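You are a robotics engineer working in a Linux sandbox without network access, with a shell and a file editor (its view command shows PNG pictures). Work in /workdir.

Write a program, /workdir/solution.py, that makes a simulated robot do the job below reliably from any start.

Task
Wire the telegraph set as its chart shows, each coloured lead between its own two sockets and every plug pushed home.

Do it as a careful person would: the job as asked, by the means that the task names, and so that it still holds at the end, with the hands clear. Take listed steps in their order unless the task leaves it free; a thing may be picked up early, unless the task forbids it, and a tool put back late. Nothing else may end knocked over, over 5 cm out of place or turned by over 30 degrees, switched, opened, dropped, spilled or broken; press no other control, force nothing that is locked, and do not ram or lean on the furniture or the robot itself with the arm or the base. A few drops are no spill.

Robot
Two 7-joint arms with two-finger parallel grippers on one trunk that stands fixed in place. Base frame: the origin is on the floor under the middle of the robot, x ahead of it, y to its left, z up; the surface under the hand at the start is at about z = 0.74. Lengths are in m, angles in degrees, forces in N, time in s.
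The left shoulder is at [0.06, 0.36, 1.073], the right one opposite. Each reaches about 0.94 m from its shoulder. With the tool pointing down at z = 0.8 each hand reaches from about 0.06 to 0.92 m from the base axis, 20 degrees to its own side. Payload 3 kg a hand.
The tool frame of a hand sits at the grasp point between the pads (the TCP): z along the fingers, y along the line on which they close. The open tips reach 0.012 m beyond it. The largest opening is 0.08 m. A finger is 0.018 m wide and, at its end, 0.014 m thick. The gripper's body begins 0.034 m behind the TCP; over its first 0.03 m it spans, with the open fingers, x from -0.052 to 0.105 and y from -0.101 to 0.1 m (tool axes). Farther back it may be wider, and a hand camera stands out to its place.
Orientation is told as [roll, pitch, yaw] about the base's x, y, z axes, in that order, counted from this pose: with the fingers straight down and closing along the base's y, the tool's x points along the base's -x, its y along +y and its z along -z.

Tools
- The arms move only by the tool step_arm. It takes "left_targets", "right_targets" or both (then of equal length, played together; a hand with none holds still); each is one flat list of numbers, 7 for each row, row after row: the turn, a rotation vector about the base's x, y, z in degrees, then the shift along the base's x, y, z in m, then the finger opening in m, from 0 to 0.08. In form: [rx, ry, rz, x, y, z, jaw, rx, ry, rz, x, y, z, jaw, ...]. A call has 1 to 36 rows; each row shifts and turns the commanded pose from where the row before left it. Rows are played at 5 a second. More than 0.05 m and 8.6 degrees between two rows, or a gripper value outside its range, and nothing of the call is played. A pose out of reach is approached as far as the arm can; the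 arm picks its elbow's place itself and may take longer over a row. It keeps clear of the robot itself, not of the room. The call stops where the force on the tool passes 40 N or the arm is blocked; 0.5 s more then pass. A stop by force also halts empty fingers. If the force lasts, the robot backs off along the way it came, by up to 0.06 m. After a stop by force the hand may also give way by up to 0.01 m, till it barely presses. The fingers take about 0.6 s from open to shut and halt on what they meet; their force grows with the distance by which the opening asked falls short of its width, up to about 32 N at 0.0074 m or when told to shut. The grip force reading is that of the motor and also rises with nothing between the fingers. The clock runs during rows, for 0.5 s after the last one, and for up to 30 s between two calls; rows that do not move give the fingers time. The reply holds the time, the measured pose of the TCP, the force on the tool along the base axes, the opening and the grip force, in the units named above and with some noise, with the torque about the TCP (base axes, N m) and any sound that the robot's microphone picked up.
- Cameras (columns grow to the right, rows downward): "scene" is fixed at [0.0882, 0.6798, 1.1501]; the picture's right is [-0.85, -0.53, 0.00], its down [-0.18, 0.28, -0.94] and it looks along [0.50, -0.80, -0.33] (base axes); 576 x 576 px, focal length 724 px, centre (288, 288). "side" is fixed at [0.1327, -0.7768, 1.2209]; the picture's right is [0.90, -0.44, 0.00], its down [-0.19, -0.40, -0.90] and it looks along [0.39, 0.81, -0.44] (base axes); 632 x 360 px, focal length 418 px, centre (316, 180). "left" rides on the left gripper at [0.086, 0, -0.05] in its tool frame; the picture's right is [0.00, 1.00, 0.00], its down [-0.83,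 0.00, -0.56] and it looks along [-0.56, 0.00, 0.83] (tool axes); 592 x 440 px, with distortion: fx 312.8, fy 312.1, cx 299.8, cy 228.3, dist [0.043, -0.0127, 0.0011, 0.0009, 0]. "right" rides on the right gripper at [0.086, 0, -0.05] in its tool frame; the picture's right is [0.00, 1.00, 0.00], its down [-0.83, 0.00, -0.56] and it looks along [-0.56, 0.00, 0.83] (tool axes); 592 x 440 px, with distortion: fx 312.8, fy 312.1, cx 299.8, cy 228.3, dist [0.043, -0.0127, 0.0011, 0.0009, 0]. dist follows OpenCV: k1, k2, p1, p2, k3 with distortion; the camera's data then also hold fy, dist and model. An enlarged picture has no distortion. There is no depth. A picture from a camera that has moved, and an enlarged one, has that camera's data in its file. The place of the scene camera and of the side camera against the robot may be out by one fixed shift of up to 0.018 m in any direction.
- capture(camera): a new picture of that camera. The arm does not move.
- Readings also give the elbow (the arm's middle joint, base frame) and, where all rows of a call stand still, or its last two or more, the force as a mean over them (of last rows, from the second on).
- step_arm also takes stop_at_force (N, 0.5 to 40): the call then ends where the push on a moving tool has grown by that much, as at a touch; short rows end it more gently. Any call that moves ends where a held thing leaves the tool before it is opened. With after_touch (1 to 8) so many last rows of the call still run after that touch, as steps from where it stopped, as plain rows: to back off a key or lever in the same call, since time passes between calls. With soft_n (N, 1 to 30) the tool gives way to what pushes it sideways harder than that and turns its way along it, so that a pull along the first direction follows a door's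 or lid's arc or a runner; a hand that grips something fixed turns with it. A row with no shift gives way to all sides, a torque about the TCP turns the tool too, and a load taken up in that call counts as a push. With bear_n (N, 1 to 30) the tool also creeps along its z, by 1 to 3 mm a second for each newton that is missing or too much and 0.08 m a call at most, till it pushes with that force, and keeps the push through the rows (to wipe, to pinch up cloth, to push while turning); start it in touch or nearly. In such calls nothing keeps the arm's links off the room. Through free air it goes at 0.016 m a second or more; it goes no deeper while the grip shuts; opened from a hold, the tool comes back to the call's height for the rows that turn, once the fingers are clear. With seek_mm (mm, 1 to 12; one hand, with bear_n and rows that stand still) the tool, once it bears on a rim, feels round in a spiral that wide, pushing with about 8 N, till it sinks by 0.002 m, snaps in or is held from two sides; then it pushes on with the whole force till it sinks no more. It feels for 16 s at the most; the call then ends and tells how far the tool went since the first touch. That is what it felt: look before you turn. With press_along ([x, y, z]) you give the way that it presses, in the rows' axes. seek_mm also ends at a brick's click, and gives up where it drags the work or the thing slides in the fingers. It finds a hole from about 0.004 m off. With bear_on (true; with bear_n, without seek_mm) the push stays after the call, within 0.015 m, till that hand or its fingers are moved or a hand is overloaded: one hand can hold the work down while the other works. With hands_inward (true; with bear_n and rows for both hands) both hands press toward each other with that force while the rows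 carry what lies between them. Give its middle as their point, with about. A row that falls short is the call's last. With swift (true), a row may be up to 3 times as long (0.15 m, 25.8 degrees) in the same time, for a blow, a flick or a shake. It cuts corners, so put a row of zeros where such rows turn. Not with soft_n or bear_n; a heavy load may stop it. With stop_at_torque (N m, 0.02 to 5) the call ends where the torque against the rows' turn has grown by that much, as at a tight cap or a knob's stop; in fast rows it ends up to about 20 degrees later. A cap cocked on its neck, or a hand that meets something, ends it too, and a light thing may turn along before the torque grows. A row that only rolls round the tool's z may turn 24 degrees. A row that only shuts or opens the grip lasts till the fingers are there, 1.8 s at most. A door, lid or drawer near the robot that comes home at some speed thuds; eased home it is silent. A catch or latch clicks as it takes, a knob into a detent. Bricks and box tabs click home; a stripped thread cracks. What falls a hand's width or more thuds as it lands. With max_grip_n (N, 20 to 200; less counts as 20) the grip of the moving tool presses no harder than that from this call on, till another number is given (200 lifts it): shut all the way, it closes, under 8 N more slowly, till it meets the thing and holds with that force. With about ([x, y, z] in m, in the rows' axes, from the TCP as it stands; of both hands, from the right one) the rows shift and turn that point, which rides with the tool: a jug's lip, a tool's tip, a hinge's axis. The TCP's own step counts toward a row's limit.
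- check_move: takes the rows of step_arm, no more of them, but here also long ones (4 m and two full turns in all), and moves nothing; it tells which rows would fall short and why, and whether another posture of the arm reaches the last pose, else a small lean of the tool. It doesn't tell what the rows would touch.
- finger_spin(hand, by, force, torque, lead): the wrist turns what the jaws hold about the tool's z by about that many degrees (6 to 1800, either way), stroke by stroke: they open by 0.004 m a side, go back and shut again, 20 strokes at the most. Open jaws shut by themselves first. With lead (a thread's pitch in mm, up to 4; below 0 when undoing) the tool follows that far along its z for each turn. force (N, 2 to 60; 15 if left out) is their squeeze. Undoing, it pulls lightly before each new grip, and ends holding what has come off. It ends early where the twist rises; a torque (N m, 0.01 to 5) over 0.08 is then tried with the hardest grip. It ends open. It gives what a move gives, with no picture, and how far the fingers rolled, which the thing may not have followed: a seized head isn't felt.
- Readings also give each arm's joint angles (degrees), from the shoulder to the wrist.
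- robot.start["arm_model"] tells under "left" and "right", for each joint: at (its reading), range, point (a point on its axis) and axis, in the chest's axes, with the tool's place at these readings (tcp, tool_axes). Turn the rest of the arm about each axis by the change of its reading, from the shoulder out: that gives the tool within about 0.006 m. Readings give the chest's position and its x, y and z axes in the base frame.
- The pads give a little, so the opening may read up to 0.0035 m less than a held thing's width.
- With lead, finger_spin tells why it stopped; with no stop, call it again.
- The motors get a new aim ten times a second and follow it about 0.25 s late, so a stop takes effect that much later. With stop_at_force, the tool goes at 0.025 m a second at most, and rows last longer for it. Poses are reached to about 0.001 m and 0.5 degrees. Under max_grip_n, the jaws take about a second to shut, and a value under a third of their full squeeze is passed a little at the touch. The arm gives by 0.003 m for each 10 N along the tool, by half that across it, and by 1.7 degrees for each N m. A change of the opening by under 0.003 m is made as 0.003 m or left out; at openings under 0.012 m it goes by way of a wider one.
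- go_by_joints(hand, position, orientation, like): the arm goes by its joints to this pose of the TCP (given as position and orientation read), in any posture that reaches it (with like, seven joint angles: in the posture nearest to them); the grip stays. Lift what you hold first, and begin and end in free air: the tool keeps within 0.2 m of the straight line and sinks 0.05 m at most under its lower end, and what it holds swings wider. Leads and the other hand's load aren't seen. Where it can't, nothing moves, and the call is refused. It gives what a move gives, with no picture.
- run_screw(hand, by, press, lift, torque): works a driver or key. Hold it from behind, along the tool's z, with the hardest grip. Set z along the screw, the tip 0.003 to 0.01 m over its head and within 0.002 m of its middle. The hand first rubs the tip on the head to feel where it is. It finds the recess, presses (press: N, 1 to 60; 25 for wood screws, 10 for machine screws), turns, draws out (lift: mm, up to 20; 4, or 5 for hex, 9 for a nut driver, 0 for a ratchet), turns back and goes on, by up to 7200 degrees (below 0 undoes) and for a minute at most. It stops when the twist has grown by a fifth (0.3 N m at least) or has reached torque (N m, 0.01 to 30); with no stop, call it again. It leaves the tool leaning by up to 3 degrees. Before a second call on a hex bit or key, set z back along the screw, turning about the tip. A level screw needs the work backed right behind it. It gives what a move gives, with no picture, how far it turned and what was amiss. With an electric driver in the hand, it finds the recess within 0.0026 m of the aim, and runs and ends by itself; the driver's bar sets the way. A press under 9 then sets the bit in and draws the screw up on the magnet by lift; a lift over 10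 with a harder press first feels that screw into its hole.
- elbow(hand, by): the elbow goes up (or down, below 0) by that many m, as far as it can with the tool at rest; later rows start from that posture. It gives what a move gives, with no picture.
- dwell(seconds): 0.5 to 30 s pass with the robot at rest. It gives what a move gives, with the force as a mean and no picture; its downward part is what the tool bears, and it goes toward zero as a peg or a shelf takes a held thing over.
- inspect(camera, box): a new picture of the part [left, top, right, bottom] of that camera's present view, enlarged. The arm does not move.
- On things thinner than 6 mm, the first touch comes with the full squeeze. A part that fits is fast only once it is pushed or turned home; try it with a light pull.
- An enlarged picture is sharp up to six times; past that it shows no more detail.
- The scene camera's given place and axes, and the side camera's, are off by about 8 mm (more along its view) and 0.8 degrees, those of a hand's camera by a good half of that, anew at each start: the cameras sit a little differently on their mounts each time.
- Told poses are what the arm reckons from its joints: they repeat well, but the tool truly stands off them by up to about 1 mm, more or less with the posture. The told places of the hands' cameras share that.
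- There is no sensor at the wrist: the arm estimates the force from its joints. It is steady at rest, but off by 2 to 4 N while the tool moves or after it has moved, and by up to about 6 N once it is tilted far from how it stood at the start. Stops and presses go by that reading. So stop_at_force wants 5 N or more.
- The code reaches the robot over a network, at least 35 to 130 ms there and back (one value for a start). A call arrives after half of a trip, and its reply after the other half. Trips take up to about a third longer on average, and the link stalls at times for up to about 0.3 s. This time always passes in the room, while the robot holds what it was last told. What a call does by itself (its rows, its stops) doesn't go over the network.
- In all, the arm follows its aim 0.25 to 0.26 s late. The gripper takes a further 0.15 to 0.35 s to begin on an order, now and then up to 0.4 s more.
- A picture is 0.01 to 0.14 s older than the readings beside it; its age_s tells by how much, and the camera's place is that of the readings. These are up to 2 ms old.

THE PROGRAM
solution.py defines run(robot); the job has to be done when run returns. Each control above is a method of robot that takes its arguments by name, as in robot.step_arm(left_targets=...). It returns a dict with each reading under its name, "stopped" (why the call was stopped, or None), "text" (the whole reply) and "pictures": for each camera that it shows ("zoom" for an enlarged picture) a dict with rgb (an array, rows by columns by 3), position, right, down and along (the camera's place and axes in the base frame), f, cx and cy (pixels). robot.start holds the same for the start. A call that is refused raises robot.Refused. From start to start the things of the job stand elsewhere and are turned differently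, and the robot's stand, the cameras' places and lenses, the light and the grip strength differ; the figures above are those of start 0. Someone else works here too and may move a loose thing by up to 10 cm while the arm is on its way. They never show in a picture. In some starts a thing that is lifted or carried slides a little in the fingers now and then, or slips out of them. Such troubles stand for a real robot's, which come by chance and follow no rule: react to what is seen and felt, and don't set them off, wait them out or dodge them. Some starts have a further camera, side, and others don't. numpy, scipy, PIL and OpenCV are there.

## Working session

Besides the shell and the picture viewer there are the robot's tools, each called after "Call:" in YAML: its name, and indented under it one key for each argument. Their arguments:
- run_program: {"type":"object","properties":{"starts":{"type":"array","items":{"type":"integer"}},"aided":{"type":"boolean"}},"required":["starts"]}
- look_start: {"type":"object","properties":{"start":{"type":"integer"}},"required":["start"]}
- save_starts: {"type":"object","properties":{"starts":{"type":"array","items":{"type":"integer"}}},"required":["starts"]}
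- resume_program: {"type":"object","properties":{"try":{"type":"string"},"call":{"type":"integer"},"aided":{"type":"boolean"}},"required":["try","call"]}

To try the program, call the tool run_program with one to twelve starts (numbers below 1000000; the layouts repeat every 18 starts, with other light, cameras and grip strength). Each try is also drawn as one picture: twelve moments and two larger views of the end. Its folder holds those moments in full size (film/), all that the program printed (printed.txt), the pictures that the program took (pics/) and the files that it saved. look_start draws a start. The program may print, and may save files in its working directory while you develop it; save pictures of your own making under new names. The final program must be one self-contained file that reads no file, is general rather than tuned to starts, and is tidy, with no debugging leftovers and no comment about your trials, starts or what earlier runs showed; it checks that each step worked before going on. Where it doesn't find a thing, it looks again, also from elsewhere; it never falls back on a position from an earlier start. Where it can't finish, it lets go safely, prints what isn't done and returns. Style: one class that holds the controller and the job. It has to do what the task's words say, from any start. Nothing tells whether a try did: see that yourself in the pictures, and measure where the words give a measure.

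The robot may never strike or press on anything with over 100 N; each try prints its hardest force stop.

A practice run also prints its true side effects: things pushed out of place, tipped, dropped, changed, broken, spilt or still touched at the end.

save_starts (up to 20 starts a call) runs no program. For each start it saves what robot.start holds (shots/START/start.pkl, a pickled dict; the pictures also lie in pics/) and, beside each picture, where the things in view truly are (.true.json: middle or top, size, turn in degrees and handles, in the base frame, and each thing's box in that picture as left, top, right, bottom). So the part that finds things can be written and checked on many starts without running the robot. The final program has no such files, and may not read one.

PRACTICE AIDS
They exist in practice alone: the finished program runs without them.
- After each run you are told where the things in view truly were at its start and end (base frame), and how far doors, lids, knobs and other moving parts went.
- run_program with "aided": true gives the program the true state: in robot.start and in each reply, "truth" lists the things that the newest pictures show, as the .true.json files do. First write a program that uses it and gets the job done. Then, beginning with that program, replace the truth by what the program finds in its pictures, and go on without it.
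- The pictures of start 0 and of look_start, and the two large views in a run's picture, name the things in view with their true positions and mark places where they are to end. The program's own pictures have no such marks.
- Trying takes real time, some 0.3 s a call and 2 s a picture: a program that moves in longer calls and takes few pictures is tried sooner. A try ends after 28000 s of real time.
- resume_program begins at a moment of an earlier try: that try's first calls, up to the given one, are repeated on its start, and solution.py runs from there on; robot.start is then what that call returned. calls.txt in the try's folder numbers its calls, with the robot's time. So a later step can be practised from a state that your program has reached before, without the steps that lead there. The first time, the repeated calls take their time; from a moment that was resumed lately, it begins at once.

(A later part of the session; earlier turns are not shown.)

Call:
resume_program:
  try: "035_start104"
  call: 193
  aided: true

```text
start 104: the program ran to its end; ended at 795 s after 314 calls; force stops 0; side effects: none; picture: runs/041_start104/film.png
truly, at the start (base frame, m): red lead middle [0.516, 0.203, 0.743]; red plug middle [0.525, 0.436, 0.747], turned -14.0 degrees; red plug middle [0.499, -0.03, 0.747], turned 172.0 degrees; yellow lead middle [0.489, 0.146, 0.744]; yellow plug middle [0.547, 0.376, 0.747], turned -4.0 degrees; yellow plug middle [0.432, -0.083, 0.747], turned 169.0 degrees; blue lead middle [0.484, -0.024, 0.744]; blue plug middle [0.472, 0.215, 0.747], turned 0.0 degrees; blue plug middle [0.491, -0.262, 0.747], turned -179.0 degrees; green lead middle [0.362, 0.162, 0.743]; green plug middle [0.359, 0.4,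 0.747], turned 0.0 degrees; green plug middle [0.362, -0.076, 0.747], turned -180.0 degrees; telegraph set middle [0.647, 0.05, 0.813], turned -95.0 degrees; lens tube middle [0.605, 0.565, 0.8], turned -90.0 degrees; swivel mirror middle [0.494, 0.565, 0.784], turned -75.0 degrees; black eyepiece middle [0.55, 0.565, 0.77], turned -90.0 degrees
truly, at the end (base frame, m): red lead middle [0.462, 0.212, 0.759]; red plug middle [0.582, 0.15, 0.774], turned -110.0 degrees; red plug middle [0.588, 0.222, 0.774], turned -99.0 degrees; yellow lead middle [0.449, 0.004, 0.755]; yellow plug middle [0.558, -0.109, 0.774], turned -95.0 degrees; yellow plug middle [0.576, 0.092, 0.774], turned -95.0 degrees; blue lead middle [0.45, -0.066, 0.757]; blue plug middle [0.553, -0.167, 0.774], turned -95.0 degrees; blue plug middle [0.565, -0.038, 0.774], turned -89.0 degrees; green lead middle [0.472, 0.165, 0.754]; green plug middle [0.592, 0.279, 0.774], turned -95.0 degrees; green plug middle [0.57, 0.02, 0.774], turned -95.0 degrees; thumb nut middle [0.555, -0.514, 0.82], turned -90.0 degrees; new wheel middle [0.53, -0.385, 0.772], turned -90.0 degrees; knurled nut middle [0.405, 0.52, 0.747], turned -90.0 degrees; swivel mirror middle [0.494, 0.565, 0.784], turned -75.0 degrees
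setback: the blue plug does not lie as it seemed to
setback: the blue plug does not lie as it seemed to
all four leads are wired as the chart shows, and every plug is home
steps: wire wire relay pick put_plug_down wire relay wire relay wire
```

```bash
cd /workdir && python3 tools/build.py full && grep -c truth solution.py; grep -n truth solution.py | cut -c1-160
```

```text
1
1456:                extra = [l for l in reply["text"].split("\n") if not l.startswith(("time", "left_", "right_", "chest", "left joints", "right joints", "trut
```

Call:
run_program:
  starts: [200,201,202,203,204,205,206,207,208,209,210,211]
  aided: false

```text
start 200: the program ran to its end; ended at 679 s after 405 calls; force stops 0; side effects: none; picture: runs/042_start200/film.png
truly, at the start (base frame, m): red lead middle [0.6, 0.045, 0.743]; red plug middle [0.612, 0.282, 0.747], turned -3.0 degrees; red plug middle [0.588, -0.193, 0.747], turned 177.0 degrees; yellow lead middle [0.575, -0.167, 0.743]; yellow plug middle [0.66, 0.052, 0.747], turned -32.0 degrees; yellow plug middle [0.536, -0.401, 0.747], turned 173.0 degrees; blue lead middle [0.521, -0.095, 0.743]; blue plug middle [0.514, 0.143, 0.747], turned 1.0 degrees; blue plug middle [0.526, -0.333, 0.747], turned -179.0 degrees; green lead middle [0.469, 0.02, 0.743]; green plug middle [0.495, 0.256, 0.747], turned -7.0 degrees; green plug middle [0.441, -0.217, 0.747], turned 173.0 degrees; telegraph set middle [0.735, -0.022, 0.813], turned -97.0 degrees; new wheel middle [0.58, -0.535, 0.772], turned -90.0 degrees; wheel stand middle [0.62, -0.535, 0.756], turned -90.0 degrees; lens tube middle [0.655, 0.415, 0.8], turned -90.0 degrees
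truly, at the end (base frame, m): red lead middle [0.557, 0.136, 0.752]; red plug middle [0.674, 0.08, 0.774], turned -97.0 degrees; red plug middle [0.683, 0.152, 0.774], turned -97.0 degrees; yellow lead middle [0.537, -0.061, 0.753]; yellow plug middle [0.641, -0.178, 0.774], turned -97.0 degrees; yellow plug middle [0.667, 0.023, 0.774], turned -97.0 degrees; blue lead middle [0.519, -0.155, 0.755]; blue plug middle [0.65, -0.106, 0.774], turned -98.0 degrees; blue plug middle [0.633, -0.235, 0.774], turned -97.0 degrees; green lead middle [0.566, 0.102, 0.756]; green plug middle [0.658, -0.049, 0.774], turned -97.0 degrees; green plug middle [0.69, 0.209, 0.774], turned -97.0 degrees; swivel mirror middle [0.544, 0.415, 0.784], turned -75.0 degrees; brass column middle [0.45, 0.455, 0.757], turned -90.0 degrees; knurled nut middle [0.455, 0.37, 0.747], turned -90.0 degrees; black eyepiece middle [0.6, 0.415, 0.77], turned -90.0 degrees
all four leads are wired as the chart shows, and every plug is home
steps: relay wire wire relay wire relay wire

start 201: the program ran to its end; ended at 902 s after 509 calls; force stops 0; side effects: none; picture: runs/042_start201/film.png
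truly, at the start (base frame, m): red lead middle [0.503, 0.03, 0.743]; red plug middle [0.504, 0.268, 0.747], turned 0.0 degrees; red plug middle [0.502, -0.208, 0.747], turned 180.0 degrees; yellow lead middle [0.392, -0.12, 0.743]; yellow plug middle [0.409, 0.117, 0.747], turned -4.0 degrees; yellow plug middle [0.382, -0.358, 0.747], turned 177.0 degrees; blue lead middle [0.443, -0.024, 0.743]; blue plug middle [0.425, 0.213, 0.747], turned 2.0 degrees; blue plug middle [0.459, -0.262, 0.747], turned -175.0 degrees; green lead middle [0.423, 0.066, 0.744]; green plug middle [0.462, 0.3, 0.747], turned -8.0 degrees; green plug middle [0.351, -0.156, 0.747], turned 147.0 degrees; telegraph set middle [0.639, 0.004, 0.813], turned -96.0 degrees; lens tube middle [0.605, 0.465, 0.8], turned -90.0 degrees; wiring chart middle [0.843, -0.028, 0.873], turned -89.0 degrees; black eyepiece middle [0.55, 0.465, 0.77], turned -90.0 degrees
truly, at the end (base frame, m): red lead middle [0.458, 0.166, 0.755]; red plug middle [0.576, 0.105, 0.774], turned -96.0 degrees; red plug middle [0.583, 0.177, 0.774], turned -96.0 degrees; yellow lead middle [0.443, -0.041, 0.754]; yellow plug middle [0.549, -0.154, 0.774], turned -100.0 degrees; yellow plug middle [0.569, 0.047, 0.774], turned -94.0 degrees; blue lead middle [0.427, -0.141, 0.753]; blue plug middle [0.543, -0.211, 0.774], turned -96.0 degrees; blue plug middle [0.556, -0.082, 0.774], turned -96.0 degrees; green lead middle [0.471, 0.127, 0.753]; green plug middle [0.562, -0.024, 0.774], turned -96.0 degrees; green plug middle [0.589, 0.234, 0.774], turned -96.0 degrees; swivel mirror middle [0.494, 0.465, 0.784], turned -75.0 degrees; knurled nut middle [0.405, 0.42, 0.747], turned -90.0 degrees; new wheel middle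 [0.53, -0.485, 0.772], turned -90.0 degrees; brass column middle [0.4, 0.505, 0.757], turned -90.0 degrees
setback: the right hand does not reach SOUNDER 2
all four leads are wired as the chart shows, and every plug is home
steps: relay wire wire relay wire relay wire relay rake relay wire

start 202: the program ran to its end; ended at 1219 s after 705 calls; force stops 0; side effects: none; picture: runs/042_start202/film.png
truly, at the start (base frame, m): red lead middle [0.585, 0.032, 0.743]; red plug middle [0.571, 0.269, 0.747], turned 5.0 degrees; red plug middle [0.625, -0.202, 0.747], turned -162.0 degrees; yellow lead middle [0.597, -0.209, 0.743]; yellow plug middle [0.636, 0.025, 0.747], turned -11.0 degrees; yellow plug middle [0.569, -0.446, 0.747], turned 174.0 degrees; blue lead middle [0.548, -0.119, 0.744]; blue plug middle [0.505, 0.114, 0.747], turned 8.0 degrees; blue plug middle [0.631, -0.337, 0.747], turned -140.0 degrees; green lead middle [0.422, -0.042, 0.743]; green plug middle [0.424, 0.196, 0.747], turned -1.0 degrees; green plug middle [0.417, -0.28, 0.747], turned 179.0 degrees; new wheel middle [0.58, -0.535, 0.772], turned -90.0 degrees; lens tube middle [0.655, 0.415, 0.8], turned -90.0 degrees; wheel stand middle [0.62, -0.535, 0.756], turned -90.0 degrees; black eyepiece middle [0.6, 0.415, 0.77], turned -90.0 degrees
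truly, at the end (base frame, m): red lead middle [0.565, 0.055, 0.753]; red plug middle [0.689, 0.017, 0.774], turned -88.0 degrees; red plug middle [0.687, 0.089, 0.774], turned -89.0 degrees; yellow lead middle [0.569, -0.146, 0.75]; yellow plug middle [0.682, -0.259, 0.747], turned -86.0 degrees; yellow plug middle [0.69, -0.041, 0.774], turned -88.0 degrees; blue lead middle [0.573, -0.24, 0.755]; blue plug middle [0.695, -0.17, 0.774], turned -89.0 degrees; blue plug middle [0.699, -0.301, 0.774], turned -88.0 degrees; green lead middle [0.579, 0.019, 0.755]; green plug middle [0.685, 0.147, 0.774], turned -88.0 degrees; green plug middle [0.693, -0.113, 0.774], turned -88.0 degrees; swivel mirror middle [0.544, 0.415, 0.784], turned -75.0 degrees; brass column middle [0.45, 0.455, 0.757], turned -90.0 degrees; knurled nut middle [0.455, 0.37, 0.747], turned -90.0 degrees; black eyepiece middle [0.6, 0.415, 0.77], turned -90.0 degrees
setback: the plug sits badly in the fingers
setback: the plug sits badly in the fingers
setback: the plug in SOUNDER 1 cannot be gripped
setback: the plug in SOUNDER 1 cannot be gripped
setback: the plug in SOUNDER 1 cannot be gripped
setback: the plug in SOUNDER 1 cannot be gripped
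setback: the plug in SOUNDER 1 cannot be gripped
setback: the plug in SOUNDER 1 cannot be gripped
setback: the plug in SOUNDER 1 cannot be gripped
setback: the plug in SOUNDER 1 cannot be gripped
setback: the plug in SOUNDER 1 cannot be gripped
setback: the plug in SOUNDER 1 cannot be gripped
setback: the plug in SOUNDER 1 cannot be gripped
setback: the plug in SOUNDER 1 cannot be gripped
setback: the plug in SOUNDER 1 cannot be gripped
setback: the plug in SOUNDER 1 cannot be gripped
setback: the plug in SOUNDER 1 cannot be gripped
steps: relay wire wire wire relay wire relay pick put_plug_down wire put_plug_down wire put_plug_down wire push_again push_again push_again push_again push_again push_again push_again push_again push_again push_again push_again push_again push_again push_again push_again

start 203: the program ran to its end; ended at 774 s after 462 calls; force stops 0; side effects: none; picture: runs/042_start203/film.png
truly, at the start (base frame, m): red lead middle [0.569, -0.012, 0.743]; red plug middle [0.568, 0.226, 0.747], turned 0.0 degrees; red plug middle [0.569, -0.25, 0.747], turned -180.0 degrees; yellow lead middle [0.475, -0.094, 0.743]; yellow plug middle [0.483, 0.141, 0.747], turned -8.0 degrees; yellow plug middle [0.469, -0.331, 0.747], turned 178.0 degrees; blue lead middle [0.469, -0.016, 0.744]; blue plug middle [0.515, 0.217, 0.747], turned -10.0 degrees; blue plug middle [0.441, -0.25, 0.747], turned 175.0 degrees; green lead middle [0.527, 0.128, 0.743]; green plug middle [0.552, 0.365, 0.747], turned -6.0 degrees; green plug middle [0.5, -0.108, 0.747], turned 174.0 degrees; telegraph set middle [0.729, 0.02, 0.813], turned -94.0 degrees; new wheel middle [0.58, -0.435, 0.772], turned -90.0 degrees; swivel mirror middle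 [0.544, 0.515, 0.784], turned -75.0 degrees; wheel stand middle [0.62, -0.435, 0.756], turned -90.0 degrees
truly, at the end (base frame, m): red lead middle [0.547, 0.131, 0.752]; red plug middle [0.662, 0.119, 0.774], turned -94.0 degrees; red plug middle [0.668, 0.191, 0.774], turned -94.0 degrees; yellow lead middle [0.532, -0.034, 0.755]; yellow plug middle [0.643, -0.14, 0.774], turned -94.0 degrees; yellow plug middle [0.658, 0.061, 0.774], turned -94.0 degrees; blue lead middle [0.567, -0.121, 0.758]; blue plug middle [0.638, -0.198, 0.774], turned -94.0 degrees; blue plug middle [0.648, -0.068, 0.774], turned -95.0 degrees; green lead middle [0.553, 0.135, 0.756]; green plug middle [0.672, 0.249, 0.774], turned -94.0 degrees; green plug middle [0.653, -0.01, 0.774], turned -94.0 degrees; knurled nut middle [0.455, 0.47, 0.747], turned -90.0 degrees; swivel mirror middle [0.544, 0.515, 0.784], turned -75.0 degrees; new wheel middle [0.58, -0.435, 0.772], turned -90.0 degrees; brass column middle [0.45, 0.555, 0.757], turned -90.0 degrees
setback: the left hand does not reach NEEDLE 2
all four leads are wired as the chart shows, and every plug is home
steps: relay wire wire relay wire put_plug_down wire relay wire

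start 204: the program ran to its end; ended at 693 s after 428 calls; force stops 0; side effects: none; picture: runs/042_start204/film.png
truly, at the start (base frame, m): red lead middle [0.531, 0.044, 0.743]; red plug middle [0.53, 0.282, 0.747], turned 0.0 degrees; red plug middle [0.532, -0.194, 0.747], turned -180.0 degrees; yellow lead middle [0.378, 0.036, 0.743]; yellow plug middle [0.406, 0.263, 0.747], turned -26.0 degrees; yellow plug middle [0.369, -0.2, 0.747], turned 166.0 degrees; blue lead middle [0.462, 0.058, 0.743]; blue plug middle [0.45, 0.295, 0.747], turned 3.0 degrees; blue plug middle [0.471, -0.18, 0.747], turned -177.0 degrees; green lead middle [0.416, 0.13, 0.744]; green plug middle [0.448, 0.365, 0.747], turned -10.0 degrees; green plug middle [0.351, -0.095, 0.747], turned 156.0 degrees; telegraph set middle [0.665, 0.099, 0.813], turned -93.0 degrees; wiring chart middle [0.869, 0.028, 0.873], turned -88.0 degrees; new wheel middle [0.53, -0.385, 0.772], turned -90.0 degrees; swivel mirror middle [0.494, 0.565, 0.784], turned -75.0 degrees
truly, at the end (base frame, m): red lead middle [0.475, 0.219, 0.752]; red plug middle [0.595, 0.196, 0.774], turned -92.0 degrees; red plug middle [0.599, 0.268, 0.774], turned -92.0 degrees; yellow lead middle [0.47, 0.043, 0.753]; yellow plug middle [0.583, -0.064, 0.774], turned -92.0 degrees; yellow plug middle [0.593, 0.138, 0.774], turned -93.0 degrees; blue lead middle [0.461, -0.061, 0.754]; blue plug middle [0.581, -0.122, 0.774], turned -92.0 degrees; blue plug middle [0.587, 0.008, 0.774], turned -92.0 degrees; green lead middle [0.486, 0.208, 0.756]; green plug middle [0.601, 0.326, 0.774], turned -93.0 degrees; green plug middle [0.589, 0.066, 0.774], turned -93.0 degrees; thumb nut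 middle [0.555, -0.514, 0.82], turned -90.0 degrees; new wheel middle [0.53, -0.385, 0.772], turned -90.0 degrees; knurled nut middle [0.405, 0.52, 0.747], turned -90.0 degrees; swivel mirror middle [0.494, 0.565, 0.784], turned -75.0 degrees
all four leads are wired as the chart shows, and every plug is home
steps: relay wire wire relay wire relay wire

start 205: the program ran to its end; ended at 676 s after 426 calls; force stops 0; side effects: none; picture: runs/042_start205/film.png
truly, at the start (base frame, m): red lead middle [0.593, -0.013, 0.743]; red plug middle [0.62, 0.223, 0.748], turned -6.0 degrees; red plug middle [0.565, -0.249, 0.747], turned 173.0 degrees; yellow lead middle [0.462, -0.055, 0.743]; yellow plug middle [0.455, 0.183, 0.747], turned 2.0 degrees; yellow plug middle [0.473, -0.292, 0.747], turned -178.0 degrees; blue lead middle [0.501, -0.17, 0.743]; blue plug middle [0.54, 0.065, 0.747], turned -10.0 degrees; blue plug middle [0.46, -0.404, 0.747], turned 170.0 degrees; green lead middle [0.402, -0.025, 0.743]; green plug middle [0.396, 0.213, 0.747], turned 1.0 degrees; green plug middle [0.406, -0.263, 0.747], turned -179.0 degrees; swivel mirror middle [0.544, 0.415, 0.784], turned -75.0 degrees; knurled nut middle [0.455, 0.37, 0.747], turned -90.0 degrees; black eyepiece middle [0.6, 0.415, 0.77], turned -90.0 degrees; lens tube middle [0.655, 0.415, 0.8], turned -90.0 degrees
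truly, at the end (base frame, m): red lead middle [0.485, 0.017, 0.752]; red plug middle [0.609, -0.003, 0.774], turned -84.0 degrees; red plug middle [0.603, 0.069, 0.774], turned -85.0 degrees; yellow lead middle [0.511, -0.183, 0.754]; yellow plug middle [0.616, -0.06, 0.774], turned -85.0 degrees; yellow plug middle [0.635, -0.261, 0.774], turned -84.0 degrees; blue lead middle [0.513, -0.274, 0.754]; blue plug middle [0.64, -0.319, 0.774], turned -85.0 degrees; blue plug middle [0.628, -0.19, 0.774], turned -85.0 degrees; green lead middle [0.5, -0.014, 0.756]; green plug middle [0.598, 0.127, 0.774], turned -84.0 degrees; green plug middle [0.622, -0.132, 0.774], turned -85.0 degrees; swivel mirror middle [0.544, 0.415, 0.784], turned -75.0 degrees; brass column middle [0.45, 0.455, 0.757], turned -90.0 degrees; knurled nut middle [0.455, 0.37, 0.747], turned -90.0 degrees; black eyepiece middle [0.6, 0.415, 0.77], turned -90.0 degrees
all four leads are wired as the chart shows, and every plug is home
steps: pick tip_set relay wire wire wire relay wire

start 206: the program ran to its end; ended at 749 s after 455 calls; force stops 0; side effects: none; picture: runs/042_start206/film.png
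truly, at the start (base frame, m): red lead middle [0.607, -0.154, 0.743]; red plug middle [0.606, 0.083, 0.747], turned 0.0 degrees; red plug middle [0.608, -0.392, 0.747], turned -179.0 degrees; yellow lead middle [0.607, -0.018, 0.743]; yellow plug middle [0.569, 0.216, 0.747], turned 9.0 degrees; yellow plug middle [0.642, -0.253, 0.747], turned -174.0 degrees; blue lead middle [0.649, -0.122, 0.743]; blue plug middle [0.652, 0.116, 0.747], turned -1.0 degrees; blue plug middle [0.644, -0.36, 0.747], turned 178.0 degrees; green lead middle [0.512, -0.057, 0.743]; green plug middle [0.479, 0.179, 0.747], turned 8.0 degrees; green plug middle [0.542, -0.293, 0.747], turned -172.0 degrees; swivel mirror middle [0.594, 0.415, 0.784], turned -75.0 degrees; new wheel middle [0.63, -0.535, 0.772], turned -90.0 degrees; lens tube middle [0.705, 0.415, 0.8], turned -90.0 degrees; knurled nut middle [0.505, 0.37, 0.747], turned -90.0 degrees
truly, at the end (base frame, m): red lead middle [0.598, 0.061, 0.754]; red plug middle [0.715, 0.003, 0.774], turned -97.0 degrees; red plug middle [0.726, 0.075, 0.774], turned -98.0 degrees; yellow lead middle [0.577, -0.144, 0.753]; yellow plug middle [0.682, -0.254, 0.774], turned -97.0 degrees; yellow plug middle [0.708, -0.054, 0.774], turned -98.0 degrees; blue lead middle [0.561, -0.24, 0.754]; blue plug middle [0.674, -0.312, 0.774], turned -97.0 degrees; blue plug middle [0.691, -0.183, 0.774], turned -97.0 degrees; green lead middle [0.607, 0.018, 0.753]; green plug middle [0.733, 0.132, 0.774], turned -98.0 degrees; green plug middle [0.698, -0.125, 0.774], turned -97.0 degrees; brass column middle [0.5, 0.455, 0.757], turned -90.0 degrees; knurled nut middle [0.505, 0.37, 0.747], turned -90.0 degrees; swivel mirror middle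 [0.594, 0.415, 0.784], turned -75.0 degrees; black eyepiece middle [0.65, 0.415, 0.77], turned -90.0 degrees
all four leads are wired as the chart shows, and every plug is home
steps: wire relay wire relay wire relay rake relay rake relay rake relay wire

start 207: the program ran to its end; ended at 592 s after 377 calls; force stops 0; side effects: none; picture: runs/042_start207/film.png
truly, at the start (base frame, m): red lead middle [0.527, 0.023, 0.743]; red plug middle [0.549, 0.26, 0.747], turned -5.0 degrees; red plug middle [0.504, -0.214, 0.747], turned 175.0 degrees; yellow lead middle [0.433, -0.085, 0.744]; yellow plug middle [0.499, 0.139, 0.747], turned -28.0 degrees; yellow plug middle [0.407, -0.322, 0.747], turned 171.0 degrees; blue lead middle [0.586, -0.027, 0.743]; blue plug middle [0.589, 0.212, 0.747], turned -1.0 degrees; blue plug middle [0.581, -0.264, 0.747], turned 179.0 degrees; green lead middle [0.462, 0.052, 0.743]; green plug middle [0.471, 0.288, 0.747], turned -8.0 degrees; green plug middle [0.443, -0.183, 0.747], turned 169.0 degrees; telegraph set middle [0.727, -0.065, 0.813], turned -80.0 degrees; lens tube middle [0.655, 0.465, 0.8], turned -90.0 degrees; swivel mirror middle [0.544, 0.465, 0.784], turned -75.0 degrees; new wheel middle [0.58, -0.485, 0.772], turned -90.0 degrees
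truly, at the end (base frame, m): red lead middle [0.509, 0.039, 0.755]; red plug middle [0.638, 0.014, 0.774], turned -79.0 degrees; red plug middle [0.626, 0.085, 0.774], turned -80.0 degrees; yellow lead middle [0.552, -0.167, 0.754]; yellow plug middle [0.648, -0.043, 0.774], turned -80.0 degrees; yellow plug middle [0.684, -0.242, 0.774], turned -80.0 degrees; blue lead middle [0.565, -0.267, 0.753]; blue plug middle [0.694, -0.299, 0.774], turned -80.0 degrees; blue plug middle [0.671, -0.171, 0.774], turned -80.0 degrees; green lead middle [0.529, 0.0, 0.755]; green plug middle [0.615, 0.142, 0.774], turned -80.0 degrees; green plug middle [0.661, -0.114, 0.774], turned -80.0 degrees; knurled nut middle [0.455, 0.42, 0.747], turned -90.0 degrees; swivel mirror middle [0.544, 0.465, 0.784], turned -75.0 degrees; new wheel middle [0.58, -0.485, 0.772], turned -90.0 degrees; black eyepiece middle [0.6, 0.465, 0.77], turned -90.0 degrees
all four leads are wired as the chart shows, and every plug is home
steps: relay wire wire wire relay wire

start 208: the program ran to its end; ended at 638 s after 419 calls; force stops 0; side effects: none; picture: runs/042_start208/film.png
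truly, at the start (base frame, m): red lead middle [0.713, 0.076, 0.743]; red plug middle [0.759, 0.31, 0.747], turned -11.0 degrees; red plug middle [0.666, -0.157, 0.747], turned 170.0 degrees; yellow lead middle [0.515, -0.031, 0.743]; yellow plug middle [0.505, 0.207, 0.747], turned 3.0 degrees; yellow plug middle [0.527, -0.268, 0.747], turned -177.0 degrees; blue lead middle [0.586, -0.123, 0.743]; blue plug middle [0.582, 0.115, 0.747], turned 0.0 degrees; blue plug middle [0.586, -0.361, 0.747], turned -180.0 degrees; green lead middle [0.491, -0.123, 0.743]; green plug middle [0.474, 0.115, 0.747], turned 4.0 degrees; green plug middle [0.506, -0.36, 0.747], turned -176.0 degrees; new wheel middle [0.63, -0.535, 0.772], turned -90.0 degrees; lens tube middle [0.705, 0.415, 0.8], turned -90.0 degrees; swivel mirror middle [0.594, 0.415, 0.784], turned -75.0 degrees; black eyepiece middle [0.65, 0.415, 0.77], turned -90.0 degrees
truly, at the end (base frame, m): red lead middle [0.571, 0.067, 0.754]; red plug middle [0.694, 0.019, 0.774], turned -91.0 degrees; red plug middle [0.695, 0.091, 0.774], turned -91.0 degrees; yellow lead middle [0.575, -0.146, 0.753]; yellow plug middle [0.693, -0.039, 0.774], turned -91.0 degrees; yellow plug middle [0.69, -0.241, 0.774], turned -91.0 degrees; blue lead middle [0.566, -0.24, 0.755]; blue plug middle [0.69, -0.169, 0.774], turned -91.0 degrees; blue plug middle [0.689, -0.299, 0.774], turned -91.0 degrees; green lead middle [0.584, 0.027, 0.754]; green plug middle [0.696, 0.149, 0.774], turned -90.0 degrees; green plug middle [0.692, -0.111, 0.774], turned -91.0 degrees; brass column middle [0.5, 0.455, 0.757], turned -90.0 degrees; knurled nut middle [0.505, 0.37, 0.747], turned -90.0 degrees; swivel mirror middle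 [0.594, 0.415, 0.784], turned -75.0 degrees; black eyepiece middle [0.65, 0.415, 0.77], turned -90.0 degrees
all four leads are wired as the chart shows, and every plug is home
steps: pick tip_set wire wire wire relay wire push_again

start 209: the program ran to its end; ended at 701 s after 416 calls; force stops 0; side effects: none; picture: runs/042_start209/film.png
truly, at the start (base frame, m): red lead middle [0.49, 0.036, 0.743]; red plug middle [0.497, 0.274, 0.747], turned -2.0 degrees; red plug middle [0.482, -0.202, 0.747], turned 178.0 degrees; yellow lead middle [0.358, -0.139, 0.743]; yellow plug middle [0.349, 0.099, 0.747], turned 9.0 degrees; yellow plug middle [0.365, -0.376, 0.747], turned -177.0 degrees; blue lead middle [0.436, -0.089, 0.743]; blue plug middle [0.451, 0.148, 0.747], turned -4.0 degrees; blue plug middle [0.419, -0.326, 0.747], turned 176.0 degrees; green lead middle [0.337, 0.049, 0.743]; green plug middle [0.335, 0.287, 0.747], turned 0.0 degrees; green plug middle [0.336, -0.189, 0.747], turned 177.0 degrees; wiring chart middle [0.853, 0.043, 0.873], turned -89.0 degrees; telegraph set middle [0.64, -0.033, 0.813], turned -93.0 degrees; lens tube middle [0.555, 0.465, 0.8], turned -90.0 degrees; black eyepiece middle [0.5, 0.465, 0.77], turned -90.0 degrees
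truly, at the end (base frame, m): red lead middle [0.451, 0.096, 0.752]; red plug middle [0.573, 0.064, 0.774], turned -93.0 degrees; red plug middle [0.577, 0.136, 0.774], turned -93.0 degrees; yellow lead middle [0.445, -0.094, 0.756]; yellow plug middle [0.559, -0.195, 0.774], turned -93.0 degrees; yellow plug middle [0.57, 0.006, 0.774], turned -94.0 degrees; blue lead middle [0.437, -0.19, 0.755]; blue plug middle [0.556, -0.253, 0.774], turned -93.0 degrees; blue plug middle [0.563, -0.123, 0.774], turned -94.0 degrees; green lead middle [0.462, 0.075, 0.756]; green plug middle [0.579, 0.194, 0.774], turned -93.0 degrees; green plug middle [0.566, -0.066, 0.774], turned -93.0 degrees; swivel mirror middle [0.444, 0.465, 0.784], turned -75.0 degrees; black eyepiece middle [0.5, 0.465, 0.77], turned -90.0 degrees; new wheel middle [0.48, -0.485, 0.772], turned -90.0 degrees; lens tube middle [0.555, 0.465, 0.8], turned -90.0 degrees
all four leads are wired as the chart shows, and every plug is home
steps: relay wire wire relay wire relay wire

start 210: the program ran to its end; ended at 789 s after 496 calls; force stops 0; side effects: none; picture: runs/042_start210/film.png
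truly, at the start (base frame, m): red lead middle [0.537, -0.038, 0.743]; red plug middle [0.555, 0.199, 0.747], turned -4.0 degrees; red plug middle [0.518, -0.276, 0.747], turned 176.0 degrees; yellow lead middle [0.464, -0.139, 0.743]; yellow plug middle [0.515, 0.09, 0.747], turned -23.0 degrees; yellow plug middle [0.457, -0.376, 0.747], turned -179.0 degrees; blue lead middle [0.446, -0.003, 0.743]; blue plug middle [0.454, 0.235, 0.747], turned -1.0 degrees; blue plug middle [0.437, -0.241, 0.747], turned 178.0 degrees; green lead middle [0.361, -0.072, 0.743]; green plug middle [0.368, 0.166, 0.747], turned -2.0 degrees; green plug middle [0.352, -0.31, 0.747], turned 178.0 degrees; wiring chart middle [0.872, -0.076, 0.873], turned -89.0 degrees; telegraph set middle [0.651, -0.015, 0.813], turned -91.0 degrees; lens tube middle [0.605, 0.465, 0.8], turned -90.0 degrees; swivel mirror middle [0.494, 0.465, 0.784], turned -75.0 degrees
truly, at the end (base frame, m): red lead middle [0.456, 0.115, 0.752]; red plug middle [0.578, 0.08, 0.774], turned -90.0 degrees; red plug middle [0.58, 0.152, 0.774], turned -91.0 degrees; yellow lead middle [0.458, -0.08, 0.755]; yellow plug middle [0.578, 0.022, 0.774], turned 93.0 degrees; yellow plug middle [0.576, -0.18, 0.774], turned 86.0 degrees; blue lead middle [0.453, -0.184, 0.754]; blue plug middle [0.577, -0.108, 0.774], turned -91.0 degrees; blue plug middle [0.575, -0.238, 0.774], turned -90.0 degrees; green lead middle [0.467, 0.087, 0.757]; green plug middle [0.577, 0.21, 0.774], turned -90.0 degrees; green plug middle [0.578, -0.05, 0.774], turned -90.0 degrees; swivel mirror middle [0.494, 0.465, 0.784], turned -75.0 degrees; knurled nut middle [0.405, 0.42, 0.747], turned -90.0 degrees; brass column middle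 [0.4, 0.505, 0.757], turned -90.0 degrees; new wheel middle [0.53, -0.485, 0.772], turned -90.0 degrees
setback: the yellow plug does not lie as it seemed to
setback: the yellow plug does not lie as it seemed to
setback: the yellow plug does not lie as it seemed to
all four leads are wired as the chart shows, and every plug is home
steps: relay relay rake wire relay wire wire wire wire relay wire wire

start 211: the program ran to its end; ended at 546 s after 343 calls; force stops 2, the hardest at 40 N; side effects: none; picture: runs/042_start211/film.png
truly, at the start (base frame, m): red lead middle [0.447, -0.02, 0.743]; red plug middle [0.454, 0.218, 0.747], turned -2.0 degrees; red plug middle [0.421, -0.255, 0.747], turned 168.0 degrees; yellow lead middle [0.351, 0.027, 0.743]; yellow plug middle [0.344, 0.265, 0.747], turned 1.0 degrees; yellow plug middle [0.394, -0.204, 0.747], turned -160.0 degrees; blue lead middle [0.437, -0.12, 0.743]; blue plug middle [0.41, 0.116, 0.747], turned 8.0 degrees; blue plug middle [0.476, -0.352, 0.747], turned -172.0 degrees; green lead middle [0.325, -0.099, 0.743]; green plug middle [0.301, 0.138, 0.747], turned 6.0 degrees; green plug middle [0.348, -0.336, 0.747], turned -174.0 degrees; telegraph set middle [0.625, -0.11, 0.813], turned -87.0 degrees; new wheel middle [0.48, -0.535, 0.772], turned -90.0 degrees; wheel stand middle [0.52, -0.535, 0.756], turned -90.0 degrees; wiring chart middle [0.827, -0.045, 0.873], turned -90.0 degrees
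truly, at the end (base frame, m): red lead middle [0.422, 0.02, 0.753]; red plug middle [0.544, 0.053, 0.774], turned -88.0 degrees; red plug middle [0.547, -0.019, 0.774], turned -87.0 degrees; yellow lead middle [0.438, -0.186, 0.753]; yellow plug middle [0.55, -0.077, 0.774], turned -88.0 degrees; yellow plug middle [0.559, -0.279, 0.774], turned -87.0 degrees; blue lead middle [0.437, -0.288, 0.753]; blue plug middle [0.561, -0.337, 0.774], turned -87.0 degrees; blue plug middle [0.556, -0.207, 0.774], turned -87.0 degrees; green lead middle [0.437, -0.021, 0.757]; green plug middle [0.542, 0.111, 0.774], turned -88.0 degrees; green plug middle [0.553, -0.149, 0.774], turned -88.0 degrees; swivel mirror middle [0.444, 0.415, 0.784], turned -75.0 degrees; black eyepiece middle [0.5, 0.415, 0.77], turned -90.0 degrees; lens tube middle [0.555, 0.415, 0.8], turned -90.0 degrees; optics block middle [0.5, 0.415, 0.757], turned -90.0 degrees
all four leads are wired as the chart shows, and every plug is home
steps: wire wire wire relay wire
```

```bash
cd /workdir && tools/tr.sh 042_start202 | cut -c1-200 | grep -v "^   #.*STOP.*{'': [68]}" | head -120
```

```text
#33 < survey (<red [[0.571 0.268] 95 l -0.05] [[0.625 -0.2] -72 NOGRIP]>, <yellow cov[(0), (3)] [[0.635 0.022] 80 NOGRIP] [[0.571 -0.444] -96 r -0.09]>, <green [[0.423 0.194] 90 l -0.04] [[0.418 -0.27
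#33 > relay (<red 
#48 < course ([0.5022 0.26 1.26], 90, 12.1) ([0.5022 -0.2592 0.78], -90, 12.1) cost [0.06, 0.07, 0.08] 638
#69 < survey (<red [[0.501 0.208] 104 l -0.04] [[0.501 -0.264] -91 r -0.05]>, <yellow cov[(3)] [[0.633 0.024] 81 NOGRIP] [[0.569 -0.446] -96 r -0.09]>, <green [[0.423 0.194] 90 l -0.04] [[0.418 -0.277
#69 > wire (<red 
#92 > insert (left, 1)
#112 > insert (right, 2)
#142 < survey (<yellow cov[(3)] [[0.633 0.024] 80 m0.86 NOGRIP loop] [[0.57 -0.445] -97 r -0.09]>, <green [[0.423 0.194] 90 l -0.04] [[0.417 -0.28] -91 r -0.05]>, <blue [[0.505 0.114] 99 l -0.02] [[0.
#142 > wire (<blue 
#163 > insert (right, 7)
#182 > insert (left, 5)
#212 < survey (<yellow [[0.633 0.026] 80 m0.86 NOGRIP loop] [[0.571 -0.444] -96 r -0.09]>, <green [[0.423 0.194] 90 l -0.04] [[0.418 -0.277] -91 r -0.05]>)
#212 > wire (<green 
#231 > insert (left, 0)
#251 > insert (right, 4)
   #258 STOP 402.1 {'': 9} r [0.673, -0.1121, 0.7819] [-0.3, -10.8, 1.2] F[-0.9, 0.2, -0.9] o0.0127 
   #259 SEEK went the first touch: [0.0071, 0.0001, 0.0006]
#281 < survey (<yellow [[0.633 0.024] 81 m0.86 NOGRIP loop] [[0.57 -0.445] -96 r -0.09]>)
#281 > relay (<yellow 
#291 < course ([0.4422 -0.26 1.26], -90, 12) ([0.4909 0.2583 0.78], 84, 12) cost [0.23, 0.24, 0.25] 822
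#312 < survey (<yellow [[0.489 0.262] 84 l -0.05] [[0.446 -0.205] -93 r -0.04]>)
#312 > wire (<yellow 
#330 > insert (right, 6)
#353 > insert (left, 3)
#374 > check_plugs ()
#378 < plug_gaps {0:-0.00108 1:-0.001112 2:-0.001232 3:-0.0008806 4:-0.001476 5:-0.001766 7:-0.001749} 0.4s
#381 < check_plugs {} 0.4s
#392 < survey (<yellow [[0.683 -0.243] -24 L450 NOGRIP loop]>)
#392 > relay (<yellow 
#392 > pick (1, (0.3545, right, ([0.6464 -0.2277 0.747], -18.34, 12)), (0.0008, 0.0075))
#399 > put_plug_down (right, 0.03935)
#400 < course ([0.4596 -0.2845 0.8], -123.6, 12) ([0.4596 -0.2845 0.8], -123.6, 12) cost [0.76, 0.77, 0.78] 820
#418 < survey (<yellow [[0.38 -0.36] -143 L455 r -0.07]>)
#418 > wire (<yellow 
#428 > insert (right, 6)
#432 PRINT setback: the plug sits badly in the fingers
#433 > put_plug_down (right)
#434 < course ([0.5415 -0.3623 0.8], -103.7, 12) ([0.5415 -0.3623 0.8], -103.7, 12) cost [0.5, 0.51, 0.54] 820
#454 < survey (<yellow [[0.55 -0.374] -70 L455 r -0.07]>)
#454 > wire (<yellow 
#464 > insert (right, 6)
#468 PRINT setback: the plug sits badly in the fingers
#469 > put_plug_down (right)
#470 < course ([0.5433 -0.3628 0.8], -103.6, 12) ([0.5433 -0.3628 0.8], -103.6, 12) cost [0.5, 0.51, 0.54] 820
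#490 < survey (<yellow [[0.552 -0.372] -68 L455 r -0.07]>)
#490 > wire (<yellow 
#500 > insert (right, 6)
   #507 STOP 840.0 {'': 9} r [0.6761, -0.2424, 0.7839] [0.0, -30.9, 1.4] F[-0.9, 1.0, 0.4] o0.0127 
   #508 SEEK went the first touch: [0.0011, 0.0005, 0.0055]
#524 > check_plugs ()
#528 < plug_gaps {0:-0.0004776 1:-0.0004778 2:-0.001317 3:-0.0009947 4:-0.003048 5:-0.003729 6:0.0163 7:-0.004473} 0.3s
#528 < check_plugs {6:0.02014} 0.3s
#528 > push_again (6, 0.02014)
#532 PRINT setback: the plug in SOUNDER 1 cannot be gripped
#536 > check_plugs ()
#540 < plug_gaps {0:-0.0003297 1:-8.176e-05 2:1.175e-05 3:0.0008541 4:-0.0004919 5:-0.0006988 6:0.02007 7:-0.0003096} 0.3s
#540 < check_plugs {6:0.02009} 0.3s
#540 > push_again (6, 0.02009)
#544 PRINT setback: the plug in SOUNDER 1 cannot be gripped
#548 > check_plugs ()
#552 < plug_gaps {0:-0.0001366 1:0.00027 2:0.0001695 3:0.0008678 4:2.339e-05 5:-8.242e-05 6:0.0205 7:0.0002672} 0.3s
#552 < check_plugs {6:0.0202} 0.3s
#552 > push_again (6, 0.0202)
#556 PRINT setback: the plug in SOUNDER 1 cannot be gripped
#560 > check_plugs ()
#564 < plug_gaps {0:-0.0001598 1:0.0002236 2:0.0001039 3:0.0008104 4:-0.0003507 5:-0.0004599 6:0.01987 7:-0.000175} 0.3s
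#564 < check_plugs {6:0.01994} 0.3s
#564 > push_again (6, 0.01994)
#568 PRINT setback: the plug in SOUNDER 1 cannot be gripped
#572 > check_plugs ()
#576 < plug_gaps {0:-0.0001493 1:0.0001942 2:0.0001325 3:0.0009126 4:-0.0004833 5:-0.000625 6:0.0198 7:-0.0003228} 0.3s
#576 < check_plugs {6:0.01996} 0.3s
#576 > push_again (6, 0.01996)
#580 PRINT setback: the plug in SOUNDER 1 cannot be gripped
#584 > check_plugs ()
#588 < plug_gaps {0:-0.0003024 1:-0.0001812 2:7.333e-05 3:0.000931 4:-0.0002182 5:-0.0002614 6:0.02036 7:0.0002007} 0.3s
#588 < check_plugs {6:0.02002} 0.3s
#588 > push_again (6, 0.02002)
#592 PRINT setback: the plug in SOUNDER 1 cannot be gripped
#597 > check_plugs ()
#601 < plug_gaps {0:-1.777e-05 1:0.0003332 2:5.143e-05 3:0.0007689 4:-0.0002339 5:-0.0004396 6:0.01992 7:-0.0001466} 0.3s
#601 < check_plugs {6:0.02002} 0.3s
#601 > push_again (6, 0.02002)
#605 PRINT setback: the plug in SOUNDER 1 cannot be gripped
#609 > check_plugs ()
#613 < plug_gaps {0:-5.731e-05 1:4.872e-05 2:9.862e-05 3:0.0008591 4:-0.0003394 5:-0.0005194 6:0.01976 7:-0.0002324} 0.3s
#613 < check_plugs {6:0.01973} 0.3s
#613 > push_again (6, 0.01973)
#617 PRINT setback: the plug in SOUNDER 1 cannot be gripped
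#621 > check_plugs ()
#625 < plug_gaps {0:-3.682e-05 1:0.0003798 2:0.0001498 3:0.000812 4:-0.0003267 5:-0.0005257 6:0.02003 7:-0.0001834} 0.3s
#625 < check_plugs {6:0.02011} 0.3s
#625 > push_again (6, 0.02011)
#629 PRINT setback: the plug in SOUNDER 1 cannot be gripped
#633 > check_plugs ()
#637 < plug_gaps {0:-0.0002447 1:0.0001506 2:-2.084e-05 3:0.0007991 4:-0.0003074 5:-0.0003869 6:0.02008 7:7.23e-05} 0.3s
#637 < check_plugs {6:0.02001} 0.3s
#637 > push_again (6, 0.02001)
#641 PRINT setback: the plug in SOUNDER 1 cannot be gripped
#645 > check_plugs ()
#649 < plug_gaps {0:0.0001613 1:0.0003625 2:0.0001993 3:0.0009087 4:-0.0003476 5:-0.000465 6:0.02016 7:-0.0001649} 0.3s
#649 < check_plugs {6:0.02023} 0.3s
#649 > push_again (6, 0.02023)
#653 PRINT setback: the plug in SOUNDER 1 cannot be gripped
#657 > check_plugs ()
#661 < plug_gaps {0:-0.0004841 1:-0.0002053 2:-1.907e-05 3:0.0008451 4:-0.0004162 5:-0.0004977 6:0.02021 7:-9.787e-05} 0.3s
#661 < check_plugs {6:0.02009} 0.3s
#661 > push_again (6, 0.02009)
#665 PRINT setback: the plug in SOUNDER 1 cannot be gripped
#669 > check_plugs ()
#673 < plug_gaps {0:-9.831e-05 1:0.0002731 2:4.477e-05 3:0.0007736 4:-0.0001702 5:-0.0003876 6:0.02027 7:-3.142e-05} 0.3s
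#673 < check_plugs {6:0.02027} 0.3s
#673 > push_again (6, 0.02027)
#677 PRINT setback: the plug in SOUNDER 1 cannot be gripped
#681 > check_plugs ()
#685 < plug_gaps {0:-9.145e-06 1:0.0003968 2:0.0001427 3:0.0008633 4:-0.0003252 5:-0.0005039 6:0.02008 7:-0.0003228} 0.3s
#685 < check_plugs {6:0.02026} 0.3s
#685 > push_again (6, 0.02026)
#689 PRINT setback: the plug in SOUNDER 1 cannot be gripped
#693 > check_plugs ()
```

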